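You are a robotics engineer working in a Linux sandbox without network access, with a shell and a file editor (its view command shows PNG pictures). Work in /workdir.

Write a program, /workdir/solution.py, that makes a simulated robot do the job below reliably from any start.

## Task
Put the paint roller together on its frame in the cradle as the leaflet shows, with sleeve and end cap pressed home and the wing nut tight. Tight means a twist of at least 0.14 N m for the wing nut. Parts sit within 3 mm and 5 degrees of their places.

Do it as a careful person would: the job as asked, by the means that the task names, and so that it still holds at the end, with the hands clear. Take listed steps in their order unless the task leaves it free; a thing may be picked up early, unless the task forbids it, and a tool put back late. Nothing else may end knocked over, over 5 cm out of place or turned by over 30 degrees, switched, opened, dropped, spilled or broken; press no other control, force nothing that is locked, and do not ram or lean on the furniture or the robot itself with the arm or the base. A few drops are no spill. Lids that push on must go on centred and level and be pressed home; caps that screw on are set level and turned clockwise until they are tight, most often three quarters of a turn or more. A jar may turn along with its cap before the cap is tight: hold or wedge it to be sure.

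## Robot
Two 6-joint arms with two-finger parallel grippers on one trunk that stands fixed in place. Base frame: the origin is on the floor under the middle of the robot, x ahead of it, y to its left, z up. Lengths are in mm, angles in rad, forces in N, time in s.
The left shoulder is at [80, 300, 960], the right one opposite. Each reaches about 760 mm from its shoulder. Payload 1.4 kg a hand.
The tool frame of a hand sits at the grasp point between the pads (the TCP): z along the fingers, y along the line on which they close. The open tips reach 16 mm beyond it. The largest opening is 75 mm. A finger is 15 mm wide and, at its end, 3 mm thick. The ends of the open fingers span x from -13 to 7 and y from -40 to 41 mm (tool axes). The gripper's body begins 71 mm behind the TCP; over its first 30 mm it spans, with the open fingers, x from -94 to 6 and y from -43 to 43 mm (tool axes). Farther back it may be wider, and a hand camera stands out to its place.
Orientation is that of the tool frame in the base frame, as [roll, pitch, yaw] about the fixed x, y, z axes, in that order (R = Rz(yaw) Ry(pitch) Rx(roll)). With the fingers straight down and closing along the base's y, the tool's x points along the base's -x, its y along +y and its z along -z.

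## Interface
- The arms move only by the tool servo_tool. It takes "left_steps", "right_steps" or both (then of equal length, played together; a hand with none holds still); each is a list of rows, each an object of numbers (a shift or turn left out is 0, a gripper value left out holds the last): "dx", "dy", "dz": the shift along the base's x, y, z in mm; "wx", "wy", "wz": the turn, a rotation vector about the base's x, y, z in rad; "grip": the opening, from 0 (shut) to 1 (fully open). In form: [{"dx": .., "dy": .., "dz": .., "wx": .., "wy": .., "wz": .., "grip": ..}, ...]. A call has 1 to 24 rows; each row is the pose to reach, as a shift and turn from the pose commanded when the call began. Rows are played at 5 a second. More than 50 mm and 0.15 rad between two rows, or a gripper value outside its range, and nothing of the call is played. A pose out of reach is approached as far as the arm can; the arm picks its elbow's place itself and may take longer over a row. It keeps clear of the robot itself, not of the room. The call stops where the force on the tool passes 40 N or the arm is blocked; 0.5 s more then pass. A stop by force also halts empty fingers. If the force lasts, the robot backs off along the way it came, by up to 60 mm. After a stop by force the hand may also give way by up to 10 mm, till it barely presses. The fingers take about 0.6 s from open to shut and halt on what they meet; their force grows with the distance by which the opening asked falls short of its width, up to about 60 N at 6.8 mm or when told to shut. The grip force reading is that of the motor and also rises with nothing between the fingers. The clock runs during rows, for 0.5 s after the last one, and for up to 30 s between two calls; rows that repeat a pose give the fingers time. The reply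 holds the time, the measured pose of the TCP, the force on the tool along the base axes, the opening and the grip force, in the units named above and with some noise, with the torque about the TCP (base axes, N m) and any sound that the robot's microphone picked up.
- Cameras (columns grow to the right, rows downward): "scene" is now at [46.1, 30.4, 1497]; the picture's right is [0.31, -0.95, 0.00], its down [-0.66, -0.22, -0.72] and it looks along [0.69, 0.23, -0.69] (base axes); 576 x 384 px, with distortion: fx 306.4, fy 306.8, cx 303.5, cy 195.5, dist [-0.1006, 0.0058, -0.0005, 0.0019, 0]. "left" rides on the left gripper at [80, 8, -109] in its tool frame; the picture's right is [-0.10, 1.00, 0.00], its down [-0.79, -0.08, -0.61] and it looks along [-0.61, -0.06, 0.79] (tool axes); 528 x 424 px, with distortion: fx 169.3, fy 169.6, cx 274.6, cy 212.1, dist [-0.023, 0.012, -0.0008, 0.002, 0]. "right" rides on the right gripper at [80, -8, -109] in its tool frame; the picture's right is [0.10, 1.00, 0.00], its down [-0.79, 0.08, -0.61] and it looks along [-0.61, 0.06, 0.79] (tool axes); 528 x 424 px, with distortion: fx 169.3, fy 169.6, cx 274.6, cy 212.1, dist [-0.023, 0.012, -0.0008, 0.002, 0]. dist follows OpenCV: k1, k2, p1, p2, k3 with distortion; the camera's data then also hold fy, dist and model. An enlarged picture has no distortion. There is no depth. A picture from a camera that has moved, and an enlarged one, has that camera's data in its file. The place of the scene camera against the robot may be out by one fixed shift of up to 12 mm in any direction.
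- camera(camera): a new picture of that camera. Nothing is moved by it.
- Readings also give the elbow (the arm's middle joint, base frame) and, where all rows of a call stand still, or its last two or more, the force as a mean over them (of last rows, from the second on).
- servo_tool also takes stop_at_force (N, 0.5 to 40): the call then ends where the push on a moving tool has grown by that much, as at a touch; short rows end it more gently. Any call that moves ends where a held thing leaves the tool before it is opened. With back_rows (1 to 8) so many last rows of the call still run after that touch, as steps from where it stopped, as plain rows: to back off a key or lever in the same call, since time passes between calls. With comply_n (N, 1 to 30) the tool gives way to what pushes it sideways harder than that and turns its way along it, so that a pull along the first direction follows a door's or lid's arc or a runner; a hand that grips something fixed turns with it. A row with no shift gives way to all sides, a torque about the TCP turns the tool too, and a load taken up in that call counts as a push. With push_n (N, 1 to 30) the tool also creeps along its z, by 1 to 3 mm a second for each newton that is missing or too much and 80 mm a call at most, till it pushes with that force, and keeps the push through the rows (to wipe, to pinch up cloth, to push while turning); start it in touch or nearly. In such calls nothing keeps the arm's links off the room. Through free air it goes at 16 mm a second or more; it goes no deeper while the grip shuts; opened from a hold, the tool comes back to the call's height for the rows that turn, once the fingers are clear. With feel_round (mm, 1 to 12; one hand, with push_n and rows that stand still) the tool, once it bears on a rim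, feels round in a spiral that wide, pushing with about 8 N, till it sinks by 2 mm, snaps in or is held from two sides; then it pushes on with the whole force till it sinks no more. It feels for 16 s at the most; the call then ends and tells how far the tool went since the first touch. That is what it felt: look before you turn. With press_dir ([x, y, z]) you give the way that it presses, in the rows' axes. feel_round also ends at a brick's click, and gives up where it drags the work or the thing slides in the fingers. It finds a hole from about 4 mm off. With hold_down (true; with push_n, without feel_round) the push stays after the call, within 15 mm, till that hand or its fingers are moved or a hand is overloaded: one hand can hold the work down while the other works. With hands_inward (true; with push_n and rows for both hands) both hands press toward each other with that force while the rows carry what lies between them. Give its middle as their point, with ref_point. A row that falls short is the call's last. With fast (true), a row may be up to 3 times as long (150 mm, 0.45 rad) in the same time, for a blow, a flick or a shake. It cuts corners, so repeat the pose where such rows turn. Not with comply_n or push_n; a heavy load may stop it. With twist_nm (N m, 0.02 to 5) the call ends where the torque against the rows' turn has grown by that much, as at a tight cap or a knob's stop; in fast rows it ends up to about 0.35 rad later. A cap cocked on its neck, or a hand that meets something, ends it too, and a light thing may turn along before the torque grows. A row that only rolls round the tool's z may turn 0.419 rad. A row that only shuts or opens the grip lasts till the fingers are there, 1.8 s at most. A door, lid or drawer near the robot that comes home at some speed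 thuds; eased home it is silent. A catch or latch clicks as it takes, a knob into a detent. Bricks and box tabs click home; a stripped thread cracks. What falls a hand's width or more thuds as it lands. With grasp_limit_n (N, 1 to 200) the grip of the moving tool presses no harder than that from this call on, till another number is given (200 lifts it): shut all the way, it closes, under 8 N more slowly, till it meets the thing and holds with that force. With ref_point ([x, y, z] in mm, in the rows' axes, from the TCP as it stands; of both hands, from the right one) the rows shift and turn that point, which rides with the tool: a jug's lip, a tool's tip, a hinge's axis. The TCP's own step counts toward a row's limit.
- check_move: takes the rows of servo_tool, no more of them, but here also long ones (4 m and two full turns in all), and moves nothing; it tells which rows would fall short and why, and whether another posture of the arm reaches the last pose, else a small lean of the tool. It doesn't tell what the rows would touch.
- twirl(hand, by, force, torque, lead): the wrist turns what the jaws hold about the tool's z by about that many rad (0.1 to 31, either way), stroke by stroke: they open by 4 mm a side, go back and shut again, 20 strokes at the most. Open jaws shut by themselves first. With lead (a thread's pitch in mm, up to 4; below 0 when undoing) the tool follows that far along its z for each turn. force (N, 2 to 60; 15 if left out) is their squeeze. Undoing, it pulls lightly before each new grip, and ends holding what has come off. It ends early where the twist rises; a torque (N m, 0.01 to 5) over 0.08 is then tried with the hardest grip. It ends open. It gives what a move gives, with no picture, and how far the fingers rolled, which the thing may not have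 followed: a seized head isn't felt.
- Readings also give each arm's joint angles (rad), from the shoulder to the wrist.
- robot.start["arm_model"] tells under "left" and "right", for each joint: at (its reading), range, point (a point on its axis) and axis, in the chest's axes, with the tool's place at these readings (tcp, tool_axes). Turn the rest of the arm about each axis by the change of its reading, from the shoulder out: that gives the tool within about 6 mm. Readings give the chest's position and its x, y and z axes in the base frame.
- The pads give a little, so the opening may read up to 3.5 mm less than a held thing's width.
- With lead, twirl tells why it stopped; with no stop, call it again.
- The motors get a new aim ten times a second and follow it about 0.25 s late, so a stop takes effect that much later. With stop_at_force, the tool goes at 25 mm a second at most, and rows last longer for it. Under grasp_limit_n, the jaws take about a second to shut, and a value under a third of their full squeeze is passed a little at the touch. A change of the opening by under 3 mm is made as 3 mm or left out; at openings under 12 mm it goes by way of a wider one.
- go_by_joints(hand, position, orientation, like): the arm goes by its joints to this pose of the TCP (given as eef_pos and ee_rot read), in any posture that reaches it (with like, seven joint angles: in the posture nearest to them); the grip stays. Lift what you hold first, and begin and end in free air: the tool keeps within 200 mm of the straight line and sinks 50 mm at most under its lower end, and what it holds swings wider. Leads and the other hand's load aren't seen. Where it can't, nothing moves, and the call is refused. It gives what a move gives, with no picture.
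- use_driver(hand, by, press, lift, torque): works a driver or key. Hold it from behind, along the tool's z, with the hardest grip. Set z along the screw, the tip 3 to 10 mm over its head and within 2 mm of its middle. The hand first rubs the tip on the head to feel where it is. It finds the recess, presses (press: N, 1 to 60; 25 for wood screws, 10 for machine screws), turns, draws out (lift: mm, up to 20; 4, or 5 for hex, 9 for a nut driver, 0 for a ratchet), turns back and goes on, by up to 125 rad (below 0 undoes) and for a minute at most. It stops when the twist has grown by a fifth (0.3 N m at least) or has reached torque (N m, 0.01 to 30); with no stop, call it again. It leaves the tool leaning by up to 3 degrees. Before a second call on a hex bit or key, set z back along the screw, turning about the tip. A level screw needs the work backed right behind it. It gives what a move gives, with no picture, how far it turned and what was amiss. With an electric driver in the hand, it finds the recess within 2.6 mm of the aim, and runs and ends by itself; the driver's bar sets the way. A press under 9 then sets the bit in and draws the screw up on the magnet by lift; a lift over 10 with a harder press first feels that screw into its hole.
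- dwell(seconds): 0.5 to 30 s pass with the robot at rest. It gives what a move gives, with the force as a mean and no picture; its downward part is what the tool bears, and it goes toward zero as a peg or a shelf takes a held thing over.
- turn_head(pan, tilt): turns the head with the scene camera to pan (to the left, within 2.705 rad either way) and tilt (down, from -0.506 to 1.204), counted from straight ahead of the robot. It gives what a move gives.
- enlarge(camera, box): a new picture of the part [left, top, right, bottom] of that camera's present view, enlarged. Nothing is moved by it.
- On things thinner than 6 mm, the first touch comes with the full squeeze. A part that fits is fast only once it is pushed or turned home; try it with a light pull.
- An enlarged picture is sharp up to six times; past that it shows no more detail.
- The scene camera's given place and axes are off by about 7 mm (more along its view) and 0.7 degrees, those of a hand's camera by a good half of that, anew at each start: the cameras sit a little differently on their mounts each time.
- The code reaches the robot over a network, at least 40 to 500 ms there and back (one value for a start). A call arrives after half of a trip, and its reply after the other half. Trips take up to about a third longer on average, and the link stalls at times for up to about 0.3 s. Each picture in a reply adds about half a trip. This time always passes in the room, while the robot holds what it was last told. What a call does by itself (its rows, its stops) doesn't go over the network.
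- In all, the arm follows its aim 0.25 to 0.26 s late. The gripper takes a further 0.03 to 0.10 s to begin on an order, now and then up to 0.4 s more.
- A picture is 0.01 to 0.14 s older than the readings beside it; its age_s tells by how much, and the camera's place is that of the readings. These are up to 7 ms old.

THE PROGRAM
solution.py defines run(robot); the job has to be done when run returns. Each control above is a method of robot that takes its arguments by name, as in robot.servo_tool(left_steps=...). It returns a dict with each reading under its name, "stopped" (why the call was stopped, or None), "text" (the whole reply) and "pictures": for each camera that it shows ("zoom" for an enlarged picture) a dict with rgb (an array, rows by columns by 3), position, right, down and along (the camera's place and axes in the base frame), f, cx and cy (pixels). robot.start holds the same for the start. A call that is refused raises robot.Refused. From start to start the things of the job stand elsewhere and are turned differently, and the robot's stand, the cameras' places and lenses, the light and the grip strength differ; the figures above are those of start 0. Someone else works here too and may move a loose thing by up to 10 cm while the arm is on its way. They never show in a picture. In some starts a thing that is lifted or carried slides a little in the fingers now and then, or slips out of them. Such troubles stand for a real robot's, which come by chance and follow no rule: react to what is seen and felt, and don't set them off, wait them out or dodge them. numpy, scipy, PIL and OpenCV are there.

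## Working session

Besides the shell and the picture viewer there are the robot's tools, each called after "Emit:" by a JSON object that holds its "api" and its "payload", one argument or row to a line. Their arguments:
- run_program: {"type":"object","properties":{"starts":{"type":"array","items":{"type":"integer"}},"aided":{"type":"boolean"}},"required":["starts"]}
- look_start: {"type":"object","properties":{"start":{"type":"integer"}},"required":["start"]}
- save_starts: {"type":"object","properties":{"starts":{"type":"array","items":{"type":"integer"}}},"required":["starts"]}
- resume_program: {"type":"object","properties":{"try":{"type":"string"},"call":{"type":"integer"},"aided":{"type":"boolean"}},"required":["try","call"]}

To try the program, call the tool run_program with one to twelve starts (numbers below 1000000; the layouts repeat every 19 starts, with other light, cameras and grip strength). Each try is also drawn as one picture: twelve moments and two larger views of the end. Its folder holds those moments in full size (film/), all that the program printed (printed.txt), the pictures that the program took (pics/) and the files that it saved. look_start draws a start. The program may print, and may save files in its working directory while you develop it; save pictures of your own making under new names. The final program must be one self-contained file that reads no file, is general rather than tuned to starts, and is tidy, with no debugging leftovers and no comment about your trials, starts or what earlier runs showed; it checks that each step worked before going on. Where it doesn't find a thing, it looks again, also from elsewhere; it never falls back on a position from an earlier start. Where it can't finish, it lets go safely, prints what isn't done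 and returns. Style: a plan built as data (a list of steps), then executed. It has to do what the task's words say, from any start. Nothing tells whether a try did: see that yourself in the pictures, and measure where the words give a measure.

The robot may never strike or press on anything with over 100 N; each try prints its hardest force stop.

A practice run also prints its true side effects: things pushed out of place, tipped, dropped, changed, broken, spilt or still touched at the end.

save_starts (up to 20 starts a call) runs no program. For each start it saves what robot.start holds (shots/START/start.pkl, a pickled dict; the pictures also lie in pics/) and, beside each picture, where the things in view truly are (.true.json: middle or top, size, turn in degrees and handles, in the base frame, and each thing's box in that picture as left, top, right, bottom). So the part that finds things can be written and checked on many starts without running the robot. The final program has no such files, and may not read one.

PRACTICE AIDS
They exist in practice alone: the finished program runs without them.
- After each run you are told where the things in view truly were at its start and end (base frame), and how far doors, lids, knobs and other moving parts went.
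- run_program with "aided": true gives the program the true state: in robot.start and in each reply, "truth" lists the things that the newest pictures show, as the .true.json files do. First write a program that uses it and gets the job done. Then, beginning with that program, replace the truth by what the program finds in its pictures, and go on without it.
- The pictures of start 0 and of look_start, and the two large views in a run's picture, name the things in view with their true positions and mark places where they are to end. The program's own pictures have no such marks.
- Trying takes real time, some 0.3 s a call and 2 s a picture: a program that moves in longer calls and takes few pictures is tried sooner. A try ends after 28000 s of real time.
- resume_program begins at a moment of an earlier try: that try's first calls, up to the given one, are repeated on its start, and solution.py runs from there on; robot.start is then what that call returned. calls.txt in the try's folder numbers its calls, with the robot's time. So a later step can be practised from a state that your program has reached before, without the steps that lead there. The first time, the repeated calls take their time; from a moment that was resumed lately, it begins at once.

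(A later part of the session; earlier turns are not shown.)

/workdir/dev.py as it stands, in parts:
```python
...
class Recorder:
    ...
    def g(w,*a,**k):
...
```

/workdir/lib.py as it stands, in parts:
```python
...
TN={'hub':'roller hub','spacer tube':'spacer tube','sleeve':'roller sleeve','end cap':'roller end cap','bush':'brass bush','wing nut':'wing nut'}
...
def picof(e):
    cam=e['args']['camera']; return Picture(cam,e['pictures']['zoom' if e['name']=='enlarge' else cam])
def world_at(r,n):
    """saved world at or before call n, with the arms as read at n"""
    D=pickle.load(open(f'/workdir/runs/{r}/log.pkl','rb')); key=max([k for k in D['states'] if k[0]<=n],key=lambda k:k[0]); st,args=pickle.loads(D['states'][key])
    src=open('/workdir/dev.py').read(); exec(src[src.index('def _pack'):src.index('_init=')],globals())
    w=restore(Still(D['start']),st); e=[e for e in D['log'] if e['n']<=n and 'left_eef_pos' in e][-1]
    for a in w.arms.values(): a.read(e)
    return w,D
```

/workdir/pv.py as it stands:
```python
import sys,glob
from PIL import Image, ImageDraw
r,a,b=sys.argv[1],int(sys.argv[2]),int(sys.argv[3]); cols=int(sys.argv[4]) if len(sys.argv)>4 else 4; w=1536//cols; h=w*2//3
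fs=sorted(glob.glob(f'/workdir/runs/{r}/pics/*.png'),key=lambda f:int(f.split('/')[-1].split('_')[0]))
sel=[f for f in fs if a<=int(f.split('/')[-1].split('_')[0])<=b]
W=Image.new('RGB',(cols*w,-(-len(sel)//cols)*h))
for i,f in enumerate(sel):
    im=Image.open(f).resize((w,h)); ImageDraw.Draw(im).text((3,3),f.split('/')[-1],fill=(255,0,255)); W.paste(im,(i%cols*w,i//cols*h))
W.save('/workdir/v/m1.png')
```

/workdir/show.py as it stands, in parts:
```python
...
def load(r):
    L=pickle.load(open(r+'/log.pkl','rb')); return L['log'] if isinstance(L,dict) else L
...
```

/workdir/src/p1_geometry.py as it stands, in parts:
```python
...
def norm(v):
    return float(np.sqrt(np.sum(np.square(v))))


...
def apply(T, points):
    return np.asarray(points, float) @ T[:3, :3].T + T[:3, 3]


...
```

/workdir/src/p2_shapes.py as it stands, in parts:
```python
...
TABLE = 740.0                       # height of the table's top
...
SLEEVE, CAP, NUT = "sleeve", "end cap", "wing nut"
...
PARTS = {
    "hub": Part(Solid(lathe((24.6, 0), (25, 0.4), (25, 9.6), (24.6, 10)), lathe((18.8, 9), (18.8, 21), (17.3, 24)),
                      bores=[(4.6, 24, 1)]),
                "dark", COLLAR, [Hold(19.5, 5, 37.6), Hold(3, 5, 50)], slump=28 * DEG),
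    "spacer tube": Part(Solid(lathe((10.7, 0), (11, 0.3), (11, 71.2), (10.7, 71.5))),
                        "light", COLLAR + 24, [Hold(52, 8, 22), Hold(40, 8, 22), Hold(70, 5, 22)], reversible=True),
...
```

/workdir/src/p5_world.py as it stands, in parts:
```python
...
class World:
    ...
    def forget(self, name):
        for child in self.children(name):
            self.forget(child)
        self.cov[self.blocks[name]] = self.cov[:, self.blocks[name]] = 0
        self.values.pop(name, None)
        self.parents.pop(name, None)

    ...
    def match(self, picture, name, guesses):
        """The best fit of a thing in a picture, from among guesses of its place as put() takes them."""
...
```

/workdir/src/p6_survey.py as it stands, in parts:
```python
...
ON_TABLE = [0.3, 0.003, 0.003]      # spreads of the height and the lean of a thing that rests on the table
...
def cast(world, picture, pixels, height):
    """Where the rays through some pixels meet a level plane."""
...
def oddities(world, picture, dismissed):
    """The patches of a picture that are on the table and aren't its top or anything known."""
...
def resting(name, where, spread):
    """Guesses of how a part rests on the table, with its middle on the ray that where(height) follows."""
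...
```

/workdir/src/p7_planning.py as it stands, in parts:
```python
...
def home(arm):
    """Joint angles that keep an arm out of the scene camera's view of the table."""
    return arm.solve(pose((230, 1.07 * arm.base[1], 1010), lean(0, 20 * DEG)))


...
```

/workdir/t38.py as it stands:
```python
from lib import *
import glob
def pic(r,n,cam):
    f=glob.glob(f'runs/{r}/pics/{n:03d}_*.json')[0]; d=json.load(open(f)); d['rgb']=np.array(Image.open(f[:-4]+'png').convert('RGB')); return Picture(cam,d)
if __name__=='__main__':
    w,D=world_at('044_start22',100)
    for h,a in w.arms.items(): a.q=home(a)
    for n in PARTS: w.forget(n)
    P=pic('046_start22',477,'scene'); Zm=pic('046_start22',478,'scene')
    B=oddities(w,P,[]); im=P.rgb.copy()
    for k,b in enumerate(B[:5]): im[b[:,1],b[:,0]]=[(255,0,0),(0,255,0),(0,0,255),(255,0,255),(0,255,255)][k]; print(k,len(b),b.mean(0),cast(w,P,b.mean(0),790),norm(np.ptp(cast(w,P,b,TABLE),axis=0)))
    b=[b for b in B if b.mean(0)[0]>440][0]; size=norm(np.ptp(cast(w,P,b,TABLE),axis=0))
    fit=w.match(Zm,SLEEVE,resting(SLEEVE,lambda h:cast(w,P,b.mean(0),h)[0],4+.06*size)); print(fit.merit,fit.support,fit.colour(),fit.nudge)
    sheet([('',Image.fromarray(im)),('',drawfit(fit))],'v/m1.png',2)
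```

```bash
cd /workdir && cat > t41.py <<'EOF'
from lib import *
import glob,collections
good=collections.defaultdict(list); bad=collections.defaultdict(list)
for r in sorted(glob.glob('runs/04[46]_*')):
    try: L=load(r)
    except FileNotFoundError: continue
    tr={}
    for e in L:
        for t in e.get('truth',[]) or []: tr[t['name']]=t
        if e['pictures'] and e['tag'].split()[:1] in (['survey'],['search']):
            for f in e['fits']:
                n=f['name']
                if n in PARTS and TN[n] in tr:
                    P=picof(e); c=apply(P.reported@f['T'],Z*PARTS[n].height/2); d=norm(c-tr[TN[n]]['centre'])
                    (good if d<32 else bad)[n].append((round(f['merit'],2),r[5:8]+'_'+r[-2:],e['n']))
    del L
for n in PARTS:
    print(n,'true',len(good[n]),np.percentile([g[0] for g in good[n]],[1,5,25,50]),sorted(good[n])[:4]); print('    false',len(bad[n]),sorted(bad[n])[::-1][:8])
EOF
python3 t41.py; sed -n '/> find_top/,$p' runs/046_start24/notes.txt | grep -v '   at\|survey\|stroke' | cut -c1-150 | head -150
```

```text
hub true 49 [0.72 0.76 0.8  0.84] [(np.float64(0.72), '046_23', 29), (np.float64(0.72), '046_31', 57), (np.float64(0.76), '046_31', 55), (np.float64(0.77), '044_31', 30)]
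    false 44 [(np.float64(0.63), '046_37', 24), (np.float64(0.58), '046_24', 22), (np.float64(0.55), '046_25', 24), (np.float64(0.55), '044_24', 22), (np.float64(0.49), '046_26', 22), (np.float64(0.49), '044_28', 23), (np.float64(0.48), '046_37', 25), (np.float64(0.48), '046_36', 25)]
spacer tube true 77 [0.48 0.57 0.66 0.71] [(np.float64(0.33), '044_33', 97), (np.float64(0.53), '044_33', 80), (np.float64(0.56), '046_37', 82), (np.float64(0.57), '044_33', 34)]
    false 119 [(np.float64(0.85), '044_33', 105), (np.float64(0.54), '046_33', 28), (np.float64(0.53), '046_37', 24), (np.float64(0.53), '046_26', 22), (np.float64(0.52), '044_33', 112), (np.float64(0.51), '046_25', 24), (np.float64(0.51), '044_33', 118), (np.float64(0.51), '044_21', 27)]
sleeve true 264 [0.6  0.69 0.8  0.85] [(np.float64(0.1), '044_24', 184), (np.float64(0.33), '044_24', 183), (np.float64(0.6), '044_28', 160), (np.float64(0.6), '046_24', 200)]
    false 79 [(np.float64(0.56), '044_22', 207), (np.float64(0.53), '044_22', 281), (np.float64(0.49), '044_22', 196), (np.float64(0.46), '044_22', 225), (np.float64(0.43), '044_22', 236), (np.float64(0.42), '044_22', 311), (np.float64(0.42), '044_22', 269), (np.float64(0.42), '044_22', 181)]
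end cap true 273 [0.71 0.78 0.81 0.85] [(np.float64(0.58), '046_35', 314), (np.float64(0.6), '046_35', 244), (np.float64(0.66), '046_35', 218), (np.float64(0.73), '044_20', 253)]
    false 246 [(np.float64(0.62), '046_37', 24), (np.float64(0.61), '046_20', 481), (np.float64(0.6), '046_20', 413), (np.float64(0.59), '046_20', 616), (np.float64(0.59), '046_20', 549), (np.float64(0.57), '046_25', 24), (np.float64(0.56), '046_20', 758), (np.float64(0.56), '046_20', 684)]
bush true 289 [0.75 0.79 0.84 0.87] [(np.float64(0.71), '046_31', 218), (np.float64(0.74), '044_28', 161), (np.float64(0.74), '044_28', 227), (np.float64(0.75), '044_28', 83)]
    false 67 [(np.float64(0.58), '044_19', 25), (np.float64(0.55), '046_26', 25), (np.float64(0.55), '046_25', 27), (np.float64(0.54), '044_28', 25), (np.float64(0.51), '044_32', 24), (np.float64(0.48), '046_32', 25), (np.float64(0.48), '046_20', 30), (np.float64(0.47), '046_37', 26)]
wing nut true 342 [0.53 0.56 0.62 0.71] [(np.float64(0.5), '046_35', 81), (np.float64(0.52), '044_34', 256), (np.float64(0.52), '044_34', 429), (np.float64(0.53), '044_19', 188)]
    false 240 [(np.float64(0.58), '044_34', 892), (np.float64(0.57), '044_34', 977), (np.float64(0.57), '044_34', 939), (np.float64(0.54), '044_34', 900), (np.float64(0.5), '044_34', 886), (np.float64(0.49), '044_34', 965), (np.float64(0.44), '046_26', 24), (np.float64(0.43), '044_29', 26)]
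[174 t292] > find_top ()
[174 t292] > stand (sleeve)
[178 t303]     choose = (l/92*/60,T[677. -75. 768.],T[430.   8. 740.])
[178 t303] > pick (sleeve,l/92*/60,T[677. -75. 768.])
[194 t336] STOP stopped in row 6 (left hand): the held thing left the tool; the commanded pose is now the measured one
[194 t336] TROUBLE stopped in row 6 (left hand): the held thing left the tool; the commanded pose is now the measured one
[194 t336] > recover ()
[199 t348] > find_top ()
[199 t348] > stand (sleeve)
[201 t348]     choose = (l/92*/60,T[677. -75. 768.],T[430.   8. 740.])
[201 t348] > pick (sleeve,l/92*/60,T[677. -75. 768.])
[219 t405]    held [-15.72  -2.81   1.62  -2.78  11.76  -2.98] w 8.20
[219 t405] > set_down (sleeve,T[430.   8. 740.])
[223 t413]   unseen sleeve left
[232 t429]     choose = (l/60/8,T[424.  11. 740.],None)
[232 t429] > pick (sleeve,l/60/8,T[424.  11. 740.])
[234 t440]   unseen sleeve left
[234 t440]   unseen sleeve left
[234 t440] TROUBLE the sleeve isn't where it was
[234 t440] > recover ()
[236 t446] > find_top ()
[236 t446] > stand (sleeve)
[237 t446]   unseen sleeve scene
[238 t446]   unseen sleeve scene
[238 t446]   unseen sleeve scene
[240 t446]     choose = (r/60/20,T[491.  29. 740.],None)
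[240 t446] > pick (sleeve,r/60/20,T[491.  29. 740.])
[273 t504]    held [-1.19 -2.15 -1.84 -2.22 -1.8  -0.31] w 55.80
[273 t504] > set_down (sleeve,T[430.   8. 740.])
[292 t530]     choose = (r/24/24,T[ 481. -166.  740.],None)
[292 t530] > pick (end cap,r/24/24,T[ 481. -166.  740.])
[310 t557]    held [-0.69 -0.44  0.07 -1.33 -0.34 -0.25] w 45.20
[310 t557] > try_cap ()
[343 t597]    PROUD 1.56 [ 0.24  0.33 87.56] [0.1  0.41] truth tilt 0
[346 t605] > move_aside (end cap)
[346 t605]     choose = (l/24/12,T[433.   8. 828.],T[460. 158. 740.])
[346 t605] > pick (end cap,l/24/12,T[433.   8. 828.])
[359 t626]    held [-2.16  0.32  0.97  0.39 -0.45 -0.18] w 43.60
[359 t626] > set_down (end cap,T[460. 158. 740.])
[370 t643] > mount (sleeve)
[373 t647]     choose = (r/60/52,T[433.   7. 740.],None)
[373 t647] > pick (sleeve,r/60/52,T[433.   7. 740.])
[387 t674]    held [-2.16 -0.85 -1.26 -0.76  1.37 -0.27] w 55.10
[387 t674] > thread (sleeve)
[393 t685]   unseen sleeve left
[415 t710]     thread = (right,left)
[415 t710] > leave (sleeve)
[419 t715]     measure = 10.20
[419 t715] > press (sleeve,42)
[466 t781] HEARD snap
[468 t781]     measure = -0.07
[472 t785]     measure = 0.11
[472 t785] > mount (end cap)
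[475 t796]     choose = (r/24/48,T[458. 156. 740.],None)
[475 t796] > pick (end cap,r/24/48,T[458. 156. 740.])
[493 t823]    held [-0.7  -0.36 -0.6  -1.14 -0.56 -0.18] w 44.20
[493 t823] > thread (end cap)
[541 t887]   unseen end cap right
[542 t887]   unseen end cap left
[552 t900]   unseen end cap left
[562 t912]   unseen end cap left
[573 t932]   unseen end cap right
[573 t932]   unseen end cap right
[573 t932] TROUBLE the end cap isn't seen in the hand
[573 t932] > recover ()
[575 t938] > put_back (end cap)
[576 t938]   unseen end cap right
[576 t938]   unseen end cap right
[576 t938] > set_down (end cap,T[460.   8. 740.])
[581 t952]   unseen end cap right
[581 t952]   unseen end cap right
[581 t952] TROUBLE the end cap isn't seen in the hand
[581 t952] > recover ()
[582 t956] > put_back (end cap)
[583 t956]   unseen end cap right
[583 t956] > set_down (end cap,T[460.   8. 740.])
[594 t978] > mount (end cap)
[596 t978]     choose = (r/24/48,T[455.   5. 740.],None)
[596 t978] > pick (end cap,r/24/48,T[455.   5. 740.])
[614 t1007]    held [-1.7  -0.33 -0.69 -1.01  0.53 -0.48] w 43.20
[614 t1007] > thread (end cap)
[733 t1157]   unseen end cap right
[753 t1187] HEARD snap
[755 t1187] TROUBLE a place is out of the right arm's reach
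[755 t1187] > recover ()
[756 t1191] > leave (end cap)
[761 t1207] > mount (end cap)
[762 t1207]     measure = -0.19
[762 t1207] > press (end cap,24)
[788 t1242]     measure = 0.36
[792 t1248]     measure = 0.31
[794 t1253] STOP stopped in row 5 (left hand): the arm was blocked (hand on something outside); the commanded pose is now the measured one
[796 t1253]     measure = 0.25
[799 t1258] STOP stopped in row 6 (left hand): the arm was blocked (hand on something outside); the commanded pose is now the measured one
[801 t1258]     measure = 11.93
[807 t1264]     measure = 0.59
[807 t1264] > mount (bush)
[810 t1276]     choose = (r/10/44,T[ 500. -374.  740.],None)
[810 t1276] > pick (bush,r/10/44,T[ 500. -374.  740.])
[829 t1308]    held [-0.16 -0.03  0.2  -0.56 -0.84  0.11] w 20.80
[829 t1308] > thread (bush)
[867 t1359]   unseen bush right
[867 t1359]   unseen bush right
[867 t1359] TROUBLE the bush isn't seen in the hand
[867 t1359] > recover ()
[869 t1364] > put_back (bush)
[870 t1364]   unseen bush right
[870 t1364] > set_down (bush,T[ 460. -112.  740.])
[883 t1397] > mount (bush)
[885 t1397]     choose = (r/10/44,T[ 442. -125.  740.],None)
[885 t1397] > pick (bush,r/10/44,T[ 442. -125.  740.])
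[906 t1435]    held [ 0.31  0.09 -0.22 -0.51  0.37 -0.17] w 20.10
[906 t1435] > thread (bush)
[944 t1485]   unseen bush right
[954 t1498]   unseen bush right
[989 t1544] TROUBLE a place is out of the right arm's reach
[989 t1544] > recover ()
[991 t1549] > put_back (bush)
[992 t1549] > set_down (bush,T[ 460. -112.  740.])
[1007 t1587] > mount (bush)
[1009 t1587]     choose = (r/10/44,T[ 461. -113.  740.],None)
[1009 t1587] > pick (bush,r/10/44,T[ 461. -113.  740.])
[1035 t1630]    held [ 0.12  0.05 -1.24 -0.16 -0.44  0.3 ] w 20.80
[1035 t1630] > thread (bush)
[1063 t1668]   unseen bush right
[1063 t1668]   unseen bush right
[1063 t1668] TROUBLE the bush isn't seen in the hand
[1063 t1668] > recover ()
[1065 t1674] > put_back (bush)
[1066 t1674]   unseen bush right
[1066 t1674] > set_down (bush,T[ 460. -112.  740.])
[1071 t1689]   unseen bush right
[1081 t1707] TROUBLE the right forearm leant on something, up to 4 N
[1081 t1707] > recover ()
[1084 t1712] > put_back (bush)
[1085 t1712] > set_down (bush,T[ 460. -112.  740.])
[1098 t1743] > mount (bush)
[1100 t1743]     choose = (r/10/44,T[ 460. -115.  740.],None)
[1100 t1743] > pick (bush,r/10/44,T[ 460. -115.  740.])
[1111 t1768]    held [-0.24 -0.08  0.69 -0.05  0.62  0.17] w 21.10
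[1111 t1768] > thread (bush)
[1138 t1801]     thread = (right,left)
[1138 t1801] > leave (bush)
[1142 t1804]     measure = 0.46
[1142 t1804] > mount (wing nut)
[1145 t1815]     choose = (r/14.5/96,T[ 504. -292.  749.],None)
[1145 t1815] > pick (wing nut,r/14.5/96,T[ 504. -292.  749.])
[1179 t1862]    held [ 0.73  0.33  2.84  0.78 -1.31 -0.45] w 38.60
[1179 t1862] > thread (wing nut)
[1230 t1926]     thread = (right,left)
```

```bash
cd /workdir && cat > t42.py <<'EOF'
from t38 import *
import lib
for call in (100,150,300):
  w,D=world_at('044_start22',call)
  for h,a in w.arms.items(): a.q=home(a)
  for n in PARTS: w.forget(n)
  P=pic('046_start22',477,'scene'); Zm=pic('046_start22',478,'scene')
  B=oddities(w,P,[]); b=[b for b in B if b.mean(0)[0]>440][0]; size=norm(np.ptp(cast(w,P,b,TABLE),axis=0))
  print('cam sd',np.sqrt(np.diag(w.cov)[w.blocks['scene camera']])*[1,1,1,57,57,57])
  for ot in ([.3,.003,.003],[.7,.008,.008],[1,.015,.015],[2,.03,.03]):
    lib.ON_TABLE[:]=ot
    fit=w.match(Zm,SLEEVE,resting(SLEEVE,lambda h:cast(w,P,b.mean(0),h)[0],4+.06*size)); w.forget(SLEEVE); print(ot,round(fit.merit,2),fit.nudge*[1,1,1,57,57,57])
EOF
python3 t42.py; python3 pv.py 046_start22 560 600 5
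```

```text
cam sd [3.83 2.48 1.85 0.08 0.23 0.3 ]
[0.3, 0.003, 0.003] 0.67 [-5.94  3.06  0.14 -0.3   0.04 -0.07]
[0.7, 0.008, 0.008] 0.67 [-5.96  2.99  0.2  -0.39  0.04 -0.07]
[1, 0.015, 0.015] 0.67 [-5.98  3.01  0.29 -0.4   0.   -0.06]
[2, 0.03, 0.03] 0.69 [-6.23  3.09  0.73 -0.41 -0.01 -0.07]
cam sd [3.77 2.4  1.79 0.07 0.22 0.29]
[0.3, 0.003, 0.003] 0.64 [-5.99  3.08  0.16 -0.3   0.08 -0.07]
[0.7, 0.008, 0.008] 0.65 [-6.    3.01  0.19 -0.39  0.1  -0.07]
[1, 0.015, 0.015] 0.66 [-6.06  3.01  0.28 -0.41  0.1  -0.06]
[2, 0.03, 0.03] 0.69 [-6.27  3.09  0.65 -0.41  0.11 -0.07]
cam sd [3.68 2.34 1.74 0.07 0.22 0.28]
[0.3, 0.003, 0.003] 0.63 [-5.99  3.09  0.16 -0.3   0.08 -0.08]
[0.7, 0.008, 0.008] 0.65 [-6.01  3.02  0.18 -0.38  0.12 -0.06]
[1, 0.015, 0.015] 0.66 [-6.08  3.03  0.28 -0.39  0.14 -0.06]
[2, 0.03, 0.03] 0.67 [-6.33  3.12  0.79 -0.41  0.09 -0.06]
```

View /workdir/v/m1.png

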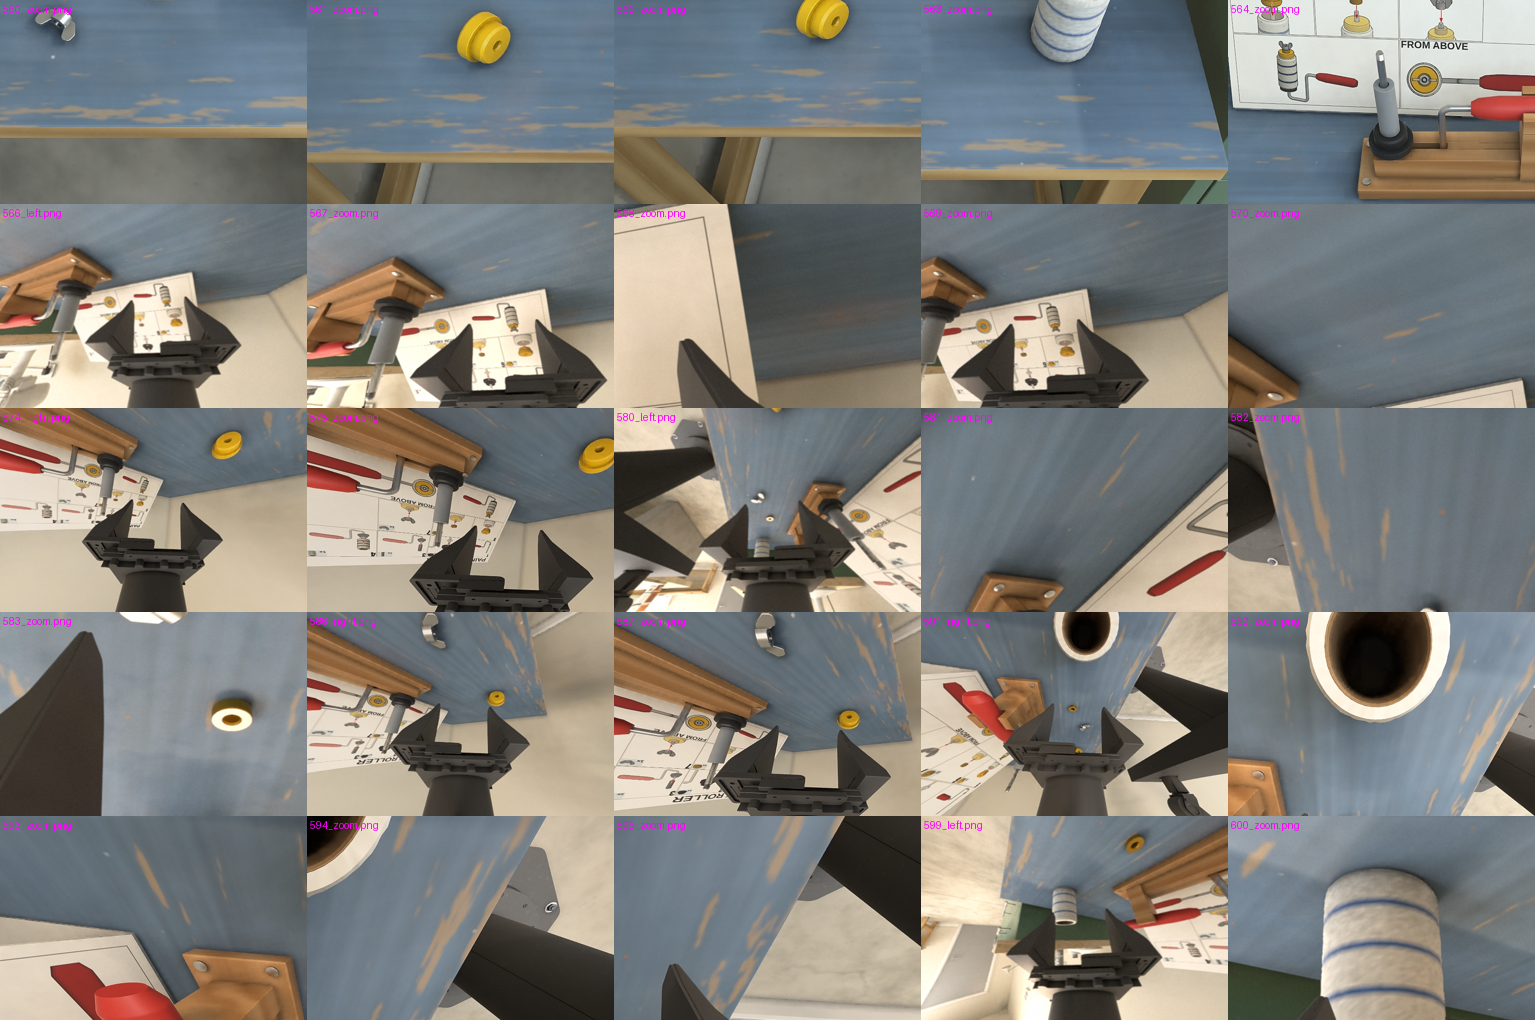

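```bash
cd /workdir; wc -l src/*; cat src/p1* src/p2* src/p3*
```

```text
   185 src/p1_geometry.py
   142 src/p2_shapes.py
   166 src/p3_vision.py
   221 src/p4_arm.py
   224 src/p5_world.py
   142 src/p6_survey.py
   311 src/p7_planning.py
   446 src/p8_skills.py
   287 src/p9_job.py
  2124 total
"""Assembles the paint roller on its frame: hub, spacer tube, sleeve, end cap, bush and wing nut.

The arms are soft and their readings are off, so all work goes by sight.  The outlines of known
shapes are fitted in the pictures, and one Kalman filter keeps the poses of the things together
with the errors of the arms and cameras.  Lengths are in mm, angles in rad, poses 4 x 4 matrices.
"""
import contextlib
import functools
import itertools
from dataclasses import dataclass

import cv2
import numpy as np
from scipy.sparse.csgraph import dijkstra
from scipy.spatial import ConvexHull
from scipy.spatial.transform import Rotation

X, Y, Z = np.eye(3)
DEG = np.pi / 180
HANDS = ("left", "right")


# ------------------------------------------------------------------------------------- geometry

def norm(v):
    return float(np.sqrt(np.sum(np.square(v))))


def unit(v):
    return v / np.maximum(np.linalg.norm(v, axis=-1, keepdims=True), 1e-12)


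def rot(v):
    return cv2.Rodrigues(np.asarray(v, float))[0]


def rotvec(R):
    return Rotation.from_matrix(R).as_rotvec()


def angle(a, b):
    return float(np.arctan2(norm(np.cross(a, b)), np.dot(a, b)))


def wrap(a, period=2 * np.pi):
    return (a + period / 2) % period - period / 2


def swing(a, b):
    """The smallest rotation that takes direction a to direction b."""
    return rot(unit(np.cross(a, b)) * angle(a, b))


def pose(p=(0, 0, 0), R=np.eye(3)):
    T = np.eye(4)
    T[:3, :3], T[:3, 3] = R, p
    return T


def turn(v):
    return pose(R=rot(v))


def nudge(d):
    """The pose of a shift d[:3] and a rotation vector d[3:]."""
    return pose(d[:3], rot(d[3:]))


def offset(A, B):
    """The nudge that takes pose A to pose B, in the axes of A."""
    D = inv(A) @ B
    return np.r_[D[:3, 3], rotvec(D[:3, :3])]


def inv(T):
    return pose(-T[:3, :3].T @ T[:3, 3], T[:3, :3].T)


def adjoint(T):
    """The matrix that turns a nudge in the axes of pose T into a twist in the outer axes."""
    R = T[:3, :3]
    return np.block([[R, np.cross(T[:3, 3], R.T).T], [0 * R, R]])


def root(cov):
    """A matrix that turns unit noise into noise of this covariance."""
    values, vectors = np.linalg.eigh(cov)
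    return vectors * np.sqrt(np.maximum(values, 0))


def apply(T, points):
    return np.asarray(points, float) @ T[:3, :3].T + T[:3, 3]


def lean(heading, tilt, roll=0.0):
    """The tool's axes with the fingers tilted from straight down toward a heading."""
    return rot(Z * heading) @ rot(Y * (np.pi - tilt)) @ rot(Z * roll)


def yaw_of(T):
    """How far a pose is turned about the upright, going by its y axis."""
    return float(np.arctan2(-T[0, 1], T[1, 1]))


def lathe(*profile, sides=48):
    """The corners of a body of revolution about z with a profile of (radius, height)."""
    a = np.arange(sides) * 2 * np.pi / sides
    return np.array([(r * np.cos(t), r * np.sin(t), z) for r, z in profile for t in a])


def box(xs, ys, zs):
    return np.array(list(itertools.product(xs, ys, zs)), float)


class Solid:
    """A union of convex pieces, each given by its corners, with points along their edges.

    Bores are (radius, height, facing) of a round mouth in a face that looks up (1) or down (-1).
    With creases, sharp edges count as outline even where both their faces are in view.
    """

    def __init__(self, *pieces, bores=(), creases=False, spacing=0.8):
        self.pieces, self.corners = pieces, np.vstack(pieces)
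        self.centre = (self.corners.min(0) + self.corners.max(0)) / 2
        self.planes, rows = [], []
        for corners in pieces:
            hull = ConvexHull(corners)
            self.planes.append(np.unique(hull.equations.round(5), axis=0))
            for i, j in itertools.product(range(len(hull.simplices)), range(3)):
                k = hull.neighbors[i, j]
                n1, n2 = hull.equations[i, :3], hull.equations[k, :3]
                if k > i and n1 @ n2 < 0.9999:
                    a, b = corners[np.delete(hull.simplices[i], j)]
                    count = max(1, round(norm(b - a) / spacing))
                    points = a + np.outer((np.arange(count) + 0.5) / count, b - a)
                    rows.append(np.c_[points, np.tile(np.r_[unit(b - a), n1, n2], (count, 1))])
        rows = np.vstack(rows)
        touching = sum((rows[:, :3] @ p[:, :3].T + p[:, 3]).max(1) < 0.02 for p in self.planes)
        rows = [rows[touching < 2]]
        for radius, height, facing in bores:
            points = lathe((radius, height), sides=40)
            rows.append(np.c_[points, unit(np.cross(Z, points)), np.tile(np.r_[Z, Z] * facing, (40, 1))])
        self.points, self.along, self.side1, self.side2 = np.split(np.vstack(rows), 4, axis=1)
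        bend = (self.side1 * self.side2).sum(1)
        self.marked = (bend > 0.99999) | (creases & (bend < 0.3))

    def outline(self, eye):
        """Points of the pieces' outlines as seen from eye, with their directions and outward normals."""
        view = unit(eye - self.points)
        a, b = (view * self.side1).sum(1), (view * self.side2).sum(1)
        keep = (a * b < 0) | (self.marked & (np.minimum(a, b) > 0.2))
        return self.points[keep], self.along[keep], unit((self.side1 + self.side2)[keep])

    def fences(self):
        """A few planes round each piece."""
        facings = np.vstack([lathe((1, 0), sides=16), Z, -Z])
        return [planes if len(planes) < 18 else np.c_[facings, -(corners @ facings.T).max(0)]
                for planes, corners in zip(self.planes, self.pieces)]

    def gap(self, points):
        """How far each point is outside the solid, at least."""
        return np.min([(points @ fence[:, :3].T + fence[:, 3]).max(-1) for fence in self.fences], axis=0)

    @functools.lru_cache(maxsize=64)
    def dots(self, spacing):
        """Points spread over the surface."""
        found = []
        for corners in self.pieces:
            for triangle in corners[ConvexHull(corners).simplices]:
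                n = int(np.linalg.norm(triangle - np.roll(triangle, 1, 0), axis=1).max() / spacing) + 1
                found += [np.array([i, j, n - i - j]) @ triangle / n for i in range(n + 1) for j in range(n + 1 - i)]
        found = np.vstack([self.corners, found])
        return found[np.unique((found / spacing).round(), axis=0, return_index=True)[1]]

    def hides(self, eye, points, margin=0.0):
        """Whether the solid, grown by margin, lies between the eye and each point."""
        hidden = np.zeros(len(points), bool)
        for planes in self.planes:
            start = planes[:, :3] @ eye + planes[:, 3] - margin
            slope = (points - eye) @ planes[:, :3].T
            t = -start / np.where(np.abs(slope) < 1e-9, 1e-9, slope)
            enter = np.where(slope < 0, t, 0).max(1, initial=0)
            hidden |= enter < np.where(slope < 0, 1, t).min(1, initial=1)
        return hidden


# --------------------------------------------------------------------------------------- shapes

TABLE = 740.0                       # height of the table's top
COLLAR, AXLE_TOP = 52.6, 194.0      # heights over the table
SLEEVE, CAP, NUT = "sleeve", "end cap", "wing nut"
FLIP, LIE = turn(Y * np.pi), turn(Y * np.pi / 2)


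@dataclass(frozen=True)
class Hold:
    """A place for the fingers on a part.  Only plain ones, across its axis, serve for mounting it."""

    station: float              # height on the part's axis
    depth: float                # how far that lies behind the fingertips
    width: float                # between the fingers
    side: float = 0             # how far off the axis: on the wall, with one finger in the bore
    roll: float = 0             # how far the fingers' line is turned toward the axis

    @property
    def plain(self):
        return not self.side and not self.roll

    @property
    def point(self):
        """The middle between the pads.  A finger that slants into a bore is centred in it."""
        return np.array([7 if self.side else 0, self.side, self.station])

    @property
    def tilts(self):
        """The angles that the fingers may make with the part's axis."""
        return (np.arange(40, 61, 4) if self.side else np.arange(-148, 149, 4)) * DEG

    @property
    def opening(self):
        return min(self.width + 22, 75)

    @property
    def entry(self):
        """The way along the part's axis by which the fingers come in."""
        return 24 if self.side else 0


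@dataclass
class Part:
    """A part's solid has its origin in the middle of its lower face, and z up as assembled."""

    solid: Solid
    colours: str                # how it may look: "yellow", "dark" or "light"
    seat: float                 # height over the table at which its lower face belongs
    holds: list                 # the best first
    squeeze: float = 25         # N
    reversible: bool = False    # it looks the same either way up
    mouth: float = AXLE_TOP     # height at which it begins to be guided
    snug: float = 0             # how far above its seat it stays till it is pressed or screwed home
    slump: float = 0            # how far its top may sink from level when it lies on its side
    winged: bool = False        # not round

    def __post_init__(self):
        self.height = self.solid.corners[:, 2].max()
        self.radius = self.solid.corners[:, 1].max()
        self.width = self.holds[0].width

    def rests(self):
        """The ways it can rest on the table, upright and lying first: the pose of each, and the period of its yaw."""
        rests = [(np.eye(4), np.pi if self.winged else 0), (LIE, np.pi if self.reversible else 2 * np.pi)]
        if not self.reversible:
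            rests += [(FLIP, rests[0][1]), (LIE @ turn(Y * self.slump), 2 * np.pi)]
        if self.winged:
            rests += [(LIE @ turn(Z * roll), 2 * np.pi) for roll in (-0.37, 0.37)]
        middle = pose(-Z * self.height / 2)
        return [(pose(-Z * apply(T @ middle, self.solid.corners)[:, 2].min()) @ T @ middle, period)
                for T, period in rests]


def wing(side):
    outline = [(7, 0.9), (13.1, 2.25), (19.7, 11.55), (19.1, 18.6), (17.4, 20.1), (13, 20.9), (10.6, 19.1), (7, 10)]
    return np.array([(x, side * r, z) for r, z in outline for x in (-1.6, 1.6)])


PARTS = {
    "hub": Part(Solid(lathe((24.6, 0), (25, 0.4), (25, 9.6), (24.6, 10)), lathe((18.8, 9), (18.8, 21), (17.3, 24)),
                      bores=[(4.6, 24, 1)]),
                "dark", COLLAR, [Hold(19.5, 5, 37.6), Hold(3, 5, 50)], slump=28 * DEG),
    "spacer tube": Part(Solid(lathe((10.7, 0), (11, 0.3), (11, 71.2), (10.7, 71.5))),
                        "light", COLLAR + 24, [Hold(52, 8, 22), Hold(40, 8, 22), Hold(70, 5, 22)], reversible=True),
    SLEEVE: Part(Solid(lathe((24.7, 0), (26, 1.5), (28.2, 5), (28.2, 95), (26, 98.5), (24.7, 100)),
                       bores=[(20.4, 0, -1), (20.4, 100, 1)]),
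                 "light", COLLAR + 10, [Hold(station, 13, 56) for station in (60, 74, 46, 32)]
                 + [Hold(92, 6, 14, side) for side in (-21, 21)],
                 squeeze=15, reversible=True, mouth=COLLAR + 24, snug=12),
    CAP: Part(Solid(lathe((17.25, 0), (18.75, 3), (18.75, 15)), lathe((22.7, 14), (23, 14.3), (23, 24.6), (21.6, 26)),
                    bores=[(4.6, 26, 1)]),
              "yellow", COLLAR + 96, [Hold(24, 5, 46), Hold(4, 5, 37.5)], snug=12, slump=-21 * DEG),
    "bush": Part(Solid(lathe((10.5, 0), (11, 0.5), (11, 8.5), (10.5, 9)), spacing=0.5),
                 "yellow", COLLAR + 122, [Hold(10, 5, 22), Hold(4.5, 5, 22)], reversible=True),
    NUT: Part(Solid(lathe((8.9, 0), (8.9, 10.6)), wing(1), wing(-1), bores=[(5.3, 0, -1), (5.3, 10.6, 1)],
                    creases=True, spacing=0.5),
              "light or dark", COLLAR + 132.7, [Hold(station, 5, 40) for station in (14.5, 11.5, 8.5)]
              + [Hold(8, 4, 14, roll=roll) for roll in (-np.pi / 2, np.pi / 2)],
              snug=7.5, slump=35 * DEG, winged=True),
}

SHANK = pose(Z * 113.3, rot(X * np.pi / 2))
HANDLE = apply(SHANK, lathe((8, 91), (13, 110), (13, 205), (8, 217), sides=24))
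BEND = apply(SHANK, lathe((4, 60), (4, 92), sides=16))
SOLIDS = {name: part.solid for name, part in PARTS.items()} | {
    "cradle": Solid(box((-39.7, 39.7), (-201, 40.5), (0, 16)), box((-22, 22), (-144.5, 20), (15, 49)),
                    box((-25.5, 25.5), (-174.6, -144.5), (15, 121)), HANDLE, BEND,
                    lathe((4, 45), (4, 105), sides=16) - Y * 57.4, creases=True, spacing=1.5),
    "axle": Solid(lathe((11, 49), (11, COLLAR)), lathe((4, 50), (4, 185), sides=32),
                  lathe((3.75, 184), (3.75, 192.5), (3, AXLE_TOP), sides=32)),
    "leaflet": Solid(apply(turn(Y * 30 * DEG), box((0, 3), (-210, 210), (0, 306))), spacing=3),
}


@functools.cache
def assembly(*names):
    """The axle with some parts on their seats, as one solid."""
    return Solid(*SOLIDS["axle"].pieces, *[piece + Z * PARTS[name].seat for name in names for piece in SOLIDS[name].pieces])


@functools.lru_cache(maxsize=64)
def gripper(width):
    """The fingers at an opening, in tool axes."""
    tip = [(x, y, 16) for x in (6.3, -5) for y in (0, 2.8)]
    kink = [(6.3, 0, -11.1), (6.3, 7.6, -11.1), (-15.8, 0, 4), (-15.8, 4.3, 4)]
    heel = [(6.3, 2.9, -50), (6.3, 23.7, -50), (-64.4, 2.9, -50), (-64.4, 19.9, -50)]
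    carriage = box((-80, 6.3), (-5, 25), (-75, -50.5))
    return Solid(*[(np.array(piece) + Y * width / 2) * [1, side, 1]
                   for piece in (tip + kink, kink + heel, carriage) for side in (1, -1)])


BLIND = Solid(box((-94, 8), (-66, 66), (-105, -46)), spacing=50)    # the fingers' slide, at any opening
PALM = Solid(box((-94, 7), (-43, 43), (-101, -68)), lathe((31, -222), (31, -100), sides=12) - X * 44,
             box((-15, 80), (-12, 12), (-126, -108)), box((72, 101), (-22, 22), (-132, -102)), spacing=50)
WRIST = Solid(box((-50, 32), (-36, 36), (-32, 40)), apply(pose(Z * 71, LIE[:3, :3]), lathe((34, -99), (34, -34), sides=12)),
              spacing=50)
LIMBS = {1: Solid(box((-45, 45), (-45, 45), (60, 305)), spacing=50),
         2: Solid(box((-90, 40), (-45, 45), (-40, 60)), np.vstack([box((-90, -25), (-32, 32), [30]), box((-40, 32), (-32, 32), [240])]),
                  spacing=50), 3: WRIST, 6: PALM}


# --------------------------------------------------------------------------------------- vision

class Picture:
    """A picture with its lens.  Camera axes: x to the right, y down, z along the view."""

    BLURS = (5, 2.5, 1.2)

    def __init__(self, camera, data):
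        self.camera, self.rgb = camera, data["rgb"]
        self.size = np.array(self.rgb.shape[1::-1])
        self.reported = pose(data["position"], rot(rotvec(np.c_[data["right"], data["down"], data["along"]])))
        self.f = np.array([data["f"], data.get("fy", data["f"])])
        self.c = np.array([data["cx"], data["cy"]])
        self.dist = np.array(data.get("dist", np.zeros(5)), float)
        self.smooth = cv2.GaussianBlur(self.rgb.astype(np.float32), (0, 0), 0.8)
        self.faint = 1.5 + 1.5 * np.median(np.linalg.norm(np.diff(self.smooth[::4], axis=1), axis=2))

    def project(self, points):
        depth = np.maximum(points[..., 2], 0.3 * np.linalg.norm(points, axis=-1))
        x, y = points[..., 0] / depth, points[..., 1] / depth
        k1, k2, p1, p2, _ = self.dist
        r2 = np.minimum(x * x + y * y, 4.5)
        gain = 1 + k1 * r2 + k2 * r2 * r2
        u = x * gain + 2 * p1 * x * y + p2 * (r2 + 2 * x * x)
        v = y * gain + 2 * p2 * x * y + p1 * (r2 + 2 * y * y)
        return np.stack([u, v], -1) * self.f + self.c

    def contains(self, pixels, margin=0):
        return np.all((pixels >= margin) & (pixels <= self.size - 1 - margin), axis=-1)

    def colours(self, pixels):
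        pixels = pixels.astype(np.float32)
        return cv2.remap(self.smooth, pixels[..., 0], pixels[..., 1], cv2.INTER_LINEAR,
                         borderMode=cv2.BORDER_REPLICATE)

    def strength(self, contrast):
        """How surely a change of colour per pixel is an edge, from 0 to 1."""
        return contrast ** 2 / (contrast ** 2 + self.faint ** 2)

    def edge_maps(self):
        """For each blur and each of eight directions of the normal, how near an edge each pixel is."""
        down, right = np.gradient(self.smooth, axis=(0, 1))
        maps = {blur: [] for blur in self.BLURS}
        for a in np.arange(8) * np.pi / 8:
            c, s = float(np.cos(a)), float(np.sin(a))
            across, along = [np.linalg.norm(right * u + down * v, axis=2) for u, v in ((c, s), (-s, c))]
            sides = [cv2.warpAffine(across, np.array([[1, 0, k * c], [0, 1, k * s]]), tuple(self.size)) for k in (-1, 1)]
            edges = self.strength(np.maximum(across - 2 * along, 0)) * (across >= np.maximum(*sides))
            clutter = cv2.blur(edges, (41, 41))
            for blur in self.BLURS:
                near = 2.5 * blur * cv2.GaussianBlur(edges, (0, 0), blur)
                maps[blur].append(np.minimum(near, 1) - 0.6 * np.minimum(2.5 * blur * clutter, 1))
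        return {blur: np.array(layers) for blur, layers in maps.items()}


class Outline:
    """The outline that a solid at pose T (camera axes) shows in a picture, past other solids."""

    def __init__(self, picture, solid, T, others, most=250):
        self.picture, self.T = picture, T
        points, along, out = solid.outline(inv(T)[:3, 3])
        pixels = picture.project(apply(T, points))
        keep = np.flatnonzero(picture.contains(pixels, 4) & (apply(T, points)[:, 2] > 20))
        keep = keep[np.unique((pixels[keep] // 3) @ [1, 4096], return_index=True)[1]]
        keep = np.random.default_rng(0).permutation(keep)[:2 * most]
        keep = keep[~solid.hides(inv(T)[:3, 3], points[keep] + 0.1 * out[keep])]
        for other, place, margin in others:
            back = inv(place)
            keep = keep[~other.hides(back[:3, 3], apply(back @ T, points[keep]), margin)]
        keep = keep[:most]
        self.points, self.pixels = points[keep], pixels[keep]
        self.normals = unit(self.flow(along[keep]))[:, ::-1] * [1, -1]
        self.normals[(self.normals * self.flow(out[keep])).sum(1) < 0] *= -1

    def __len__(self):
        return len(self.points)

    def flow(self, shift):
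        """How the pixels move as the points move by a multiple of shift."""
        return (self.picture.project(apply(self.T, self.points + 1e-4 * shift)) - self.pixels) * 1e4

    def flows(self):
        """How the pixels move for each of the six nudges of the solid."""
        return np.stack([self.flow(a) for a in np.eye(3)] + [self.flow(np.cross(a, self.points)) for a in np.eye(3)], 2)

    def profiles(self, steps):
        """The colours across the outline, at these steps along the normals."""
        lines = self.pixels[:, None] + steps[:, None] * self.normals[:, None]
        tangent = (self.normals[:, ::-1] * [1, -1])[:, None]
        return sum(self.picture.colours(lines + k * tangent) for k in (-1.2, 0, 1.2)) / 3

    def edges(self, reach):
        """For each point, the distance to the likeliest edge within reach and that edge's strength."""
        steps = np.arange(-np.ceil(reach) - 2, np.ceil(reach) + 2.1, 0.5)
        colours = self.profiles(steps)
        contrast = np.linalg.norm(colours[:, 2:] - colours[:, :-2], axis=2)
        a, b, c = contrast[:, :-2], contrast[:, 1:-1], contrast[:, 2:]
        steps = steps[2:-2]
        merit = np.where((b >= a) & (b > c), b / (b + 15), 0) * np.exp(-(steps / reach) ** 2)
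        best = (np.arange(len(self)), merit.argmax(1))
        a, b, c = a[best], b[best], c[best]
        fine = np.clip(0.5 * (a - c) / np.minimum(a - 2 * b + c, -1e-6), -0.5, 0.5)
        return steps[best[1]] + 0.5 * fine, self.picture.strength(b) * (merit[best] > 0)

    def search(self, cov, wanted=3):
        """Nudges of this covariance that lay the outline on edges: the best few, each with a score."""
        rng, spread = np.random.default_rng(0), root(cov)
        flows = self.flows() @ spread
        motion = np.einsum("nij,nik->jk", flows, flows) / len(self)
        cells = np.sqrt(np.linalg.det(np.eye(6) + motion / self.picture.BLURS[0] ** 2))
        draws = 1.2 * rng.standard_normal((int(np.clip(150 * cells, 600, 30000)), 6))
        layer = np.round(np.arctan2(self.normals[:, 1], self.normals[:, 0]) / (np.pi / 8)).astype(int) % 8
        for blur in self.picture.BLURS + self.picture.BLURS[-1:]:
            pixels = (draws @ flows.reshape(-1, 6).T).reshape(len(draws), -1, 2) + self.pixels
            u, v = np.clip(pixels + 0.5, 0, self.picture.size - 1).astype(int).T
            scores = self.picture.edge_maps[blur][layer[:, None], v, u].mean(0) - 0.004 * (draws ** 2).sum(1)
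            order = np.argsort(-scores)[:min(300, len(draws) // 15)]
            best, scores = draws[order], scores[order]
            jitter = root(np.linalg.inv(np.eye(6) + motion / (0.5 * blur) ** 2))
            draws = np.vstack([best, np.repeat(best, 14, 0) + rng.standard_normal((14 * len(best), 6)) @ jitter.T])
        found = []
        while len(best) and len(found) < wanted:
            found.append((scores[0], spread @ best[0]))
            apart = np.einsum("ij,jk,ik->i", best - best[0], motion, best - best[0]) > 3 ** 2
            best, scores = best[apart], scores[apart]
        return found


class Fit:
    """A solid's pose refined on a picture's edges, from a first nudge off the expected pose T.

    Its support is the share of the outline that lies on edges.  What the picture tells about a
    nudge of the outline is the matrix `information` with the vector `pull`.
    """

    def __init__(self, picture, solid, T, cov, others, first):
        self.nudge, self.support, self.merit = first, 0.0, -np.inf
        for reach in (5, 4, 3, 2.5, 2, 2):
            self.outline = outline = Outline(picture, solid, T @ nudge(self.nudge), others)
            if len(outline) < 15:
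                return
            middle = outline.points.mean(0)
            blur = np.hypot(0.3, 0.06 * picture.f[0] / norm(apply(outline.T, middle)))
            gaps, strength = outline.edges(reach)
            weights = strength / (1 + (gaps / (blur * reach / 1.5)) ** 2) ** 2 / blur ** 2 * min(1, 50 / len(outline))
            # Two more unknowns take up errors of the solid's size and of where an edge seems to lie.
            size = (outline.flow(outline.points - middle) * outline.normals).sum(1)
            J = np.c_[np.einsum("ni,nij->nj", outline.normals, outline.flows()), 0.002 * size, np.full(len(gaps), 0.3)]
            H, g = J.T @ (J * weights[:, None]) + np.diag([0] * 6 + [1, 1]), J.T @ (weights * gaps)
            share = H[:6, 6:] @ np.linalg.inv(H[6:, 6:])
            self.information = H[:6, :6] - share @ H[6:, :6]
            self.pull = g[:6] - share @ g[6:]
            self.nudge = cov @ np.linalg.solve(np.eye(6) + self.information @ cov, self.pull + self.information @ self.nudge)
        self.support = float(np.mean(strength * np.exp(-(gaps / (3 * blur)) ** 2)))
        self.surprise = self.nudge @ np.linalg.solve(cov + 1e-10 * np.eye(6), self.nudge)
        self.merit = self.support - 0.004 * self.surprise

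    def colour(self):
        """The colour just inside the outline: yellow, or else dark or light against what is round it."""
        inside, outside = np.median(self.outline.profiles(np.array([-3.0, 6.0])), axis=0)
        if inside[0] > 1.8 * inside[2]:
            return "yellow"
        return "dark" if inside.sum() < 0.7 * outside.sum() else "light"
```

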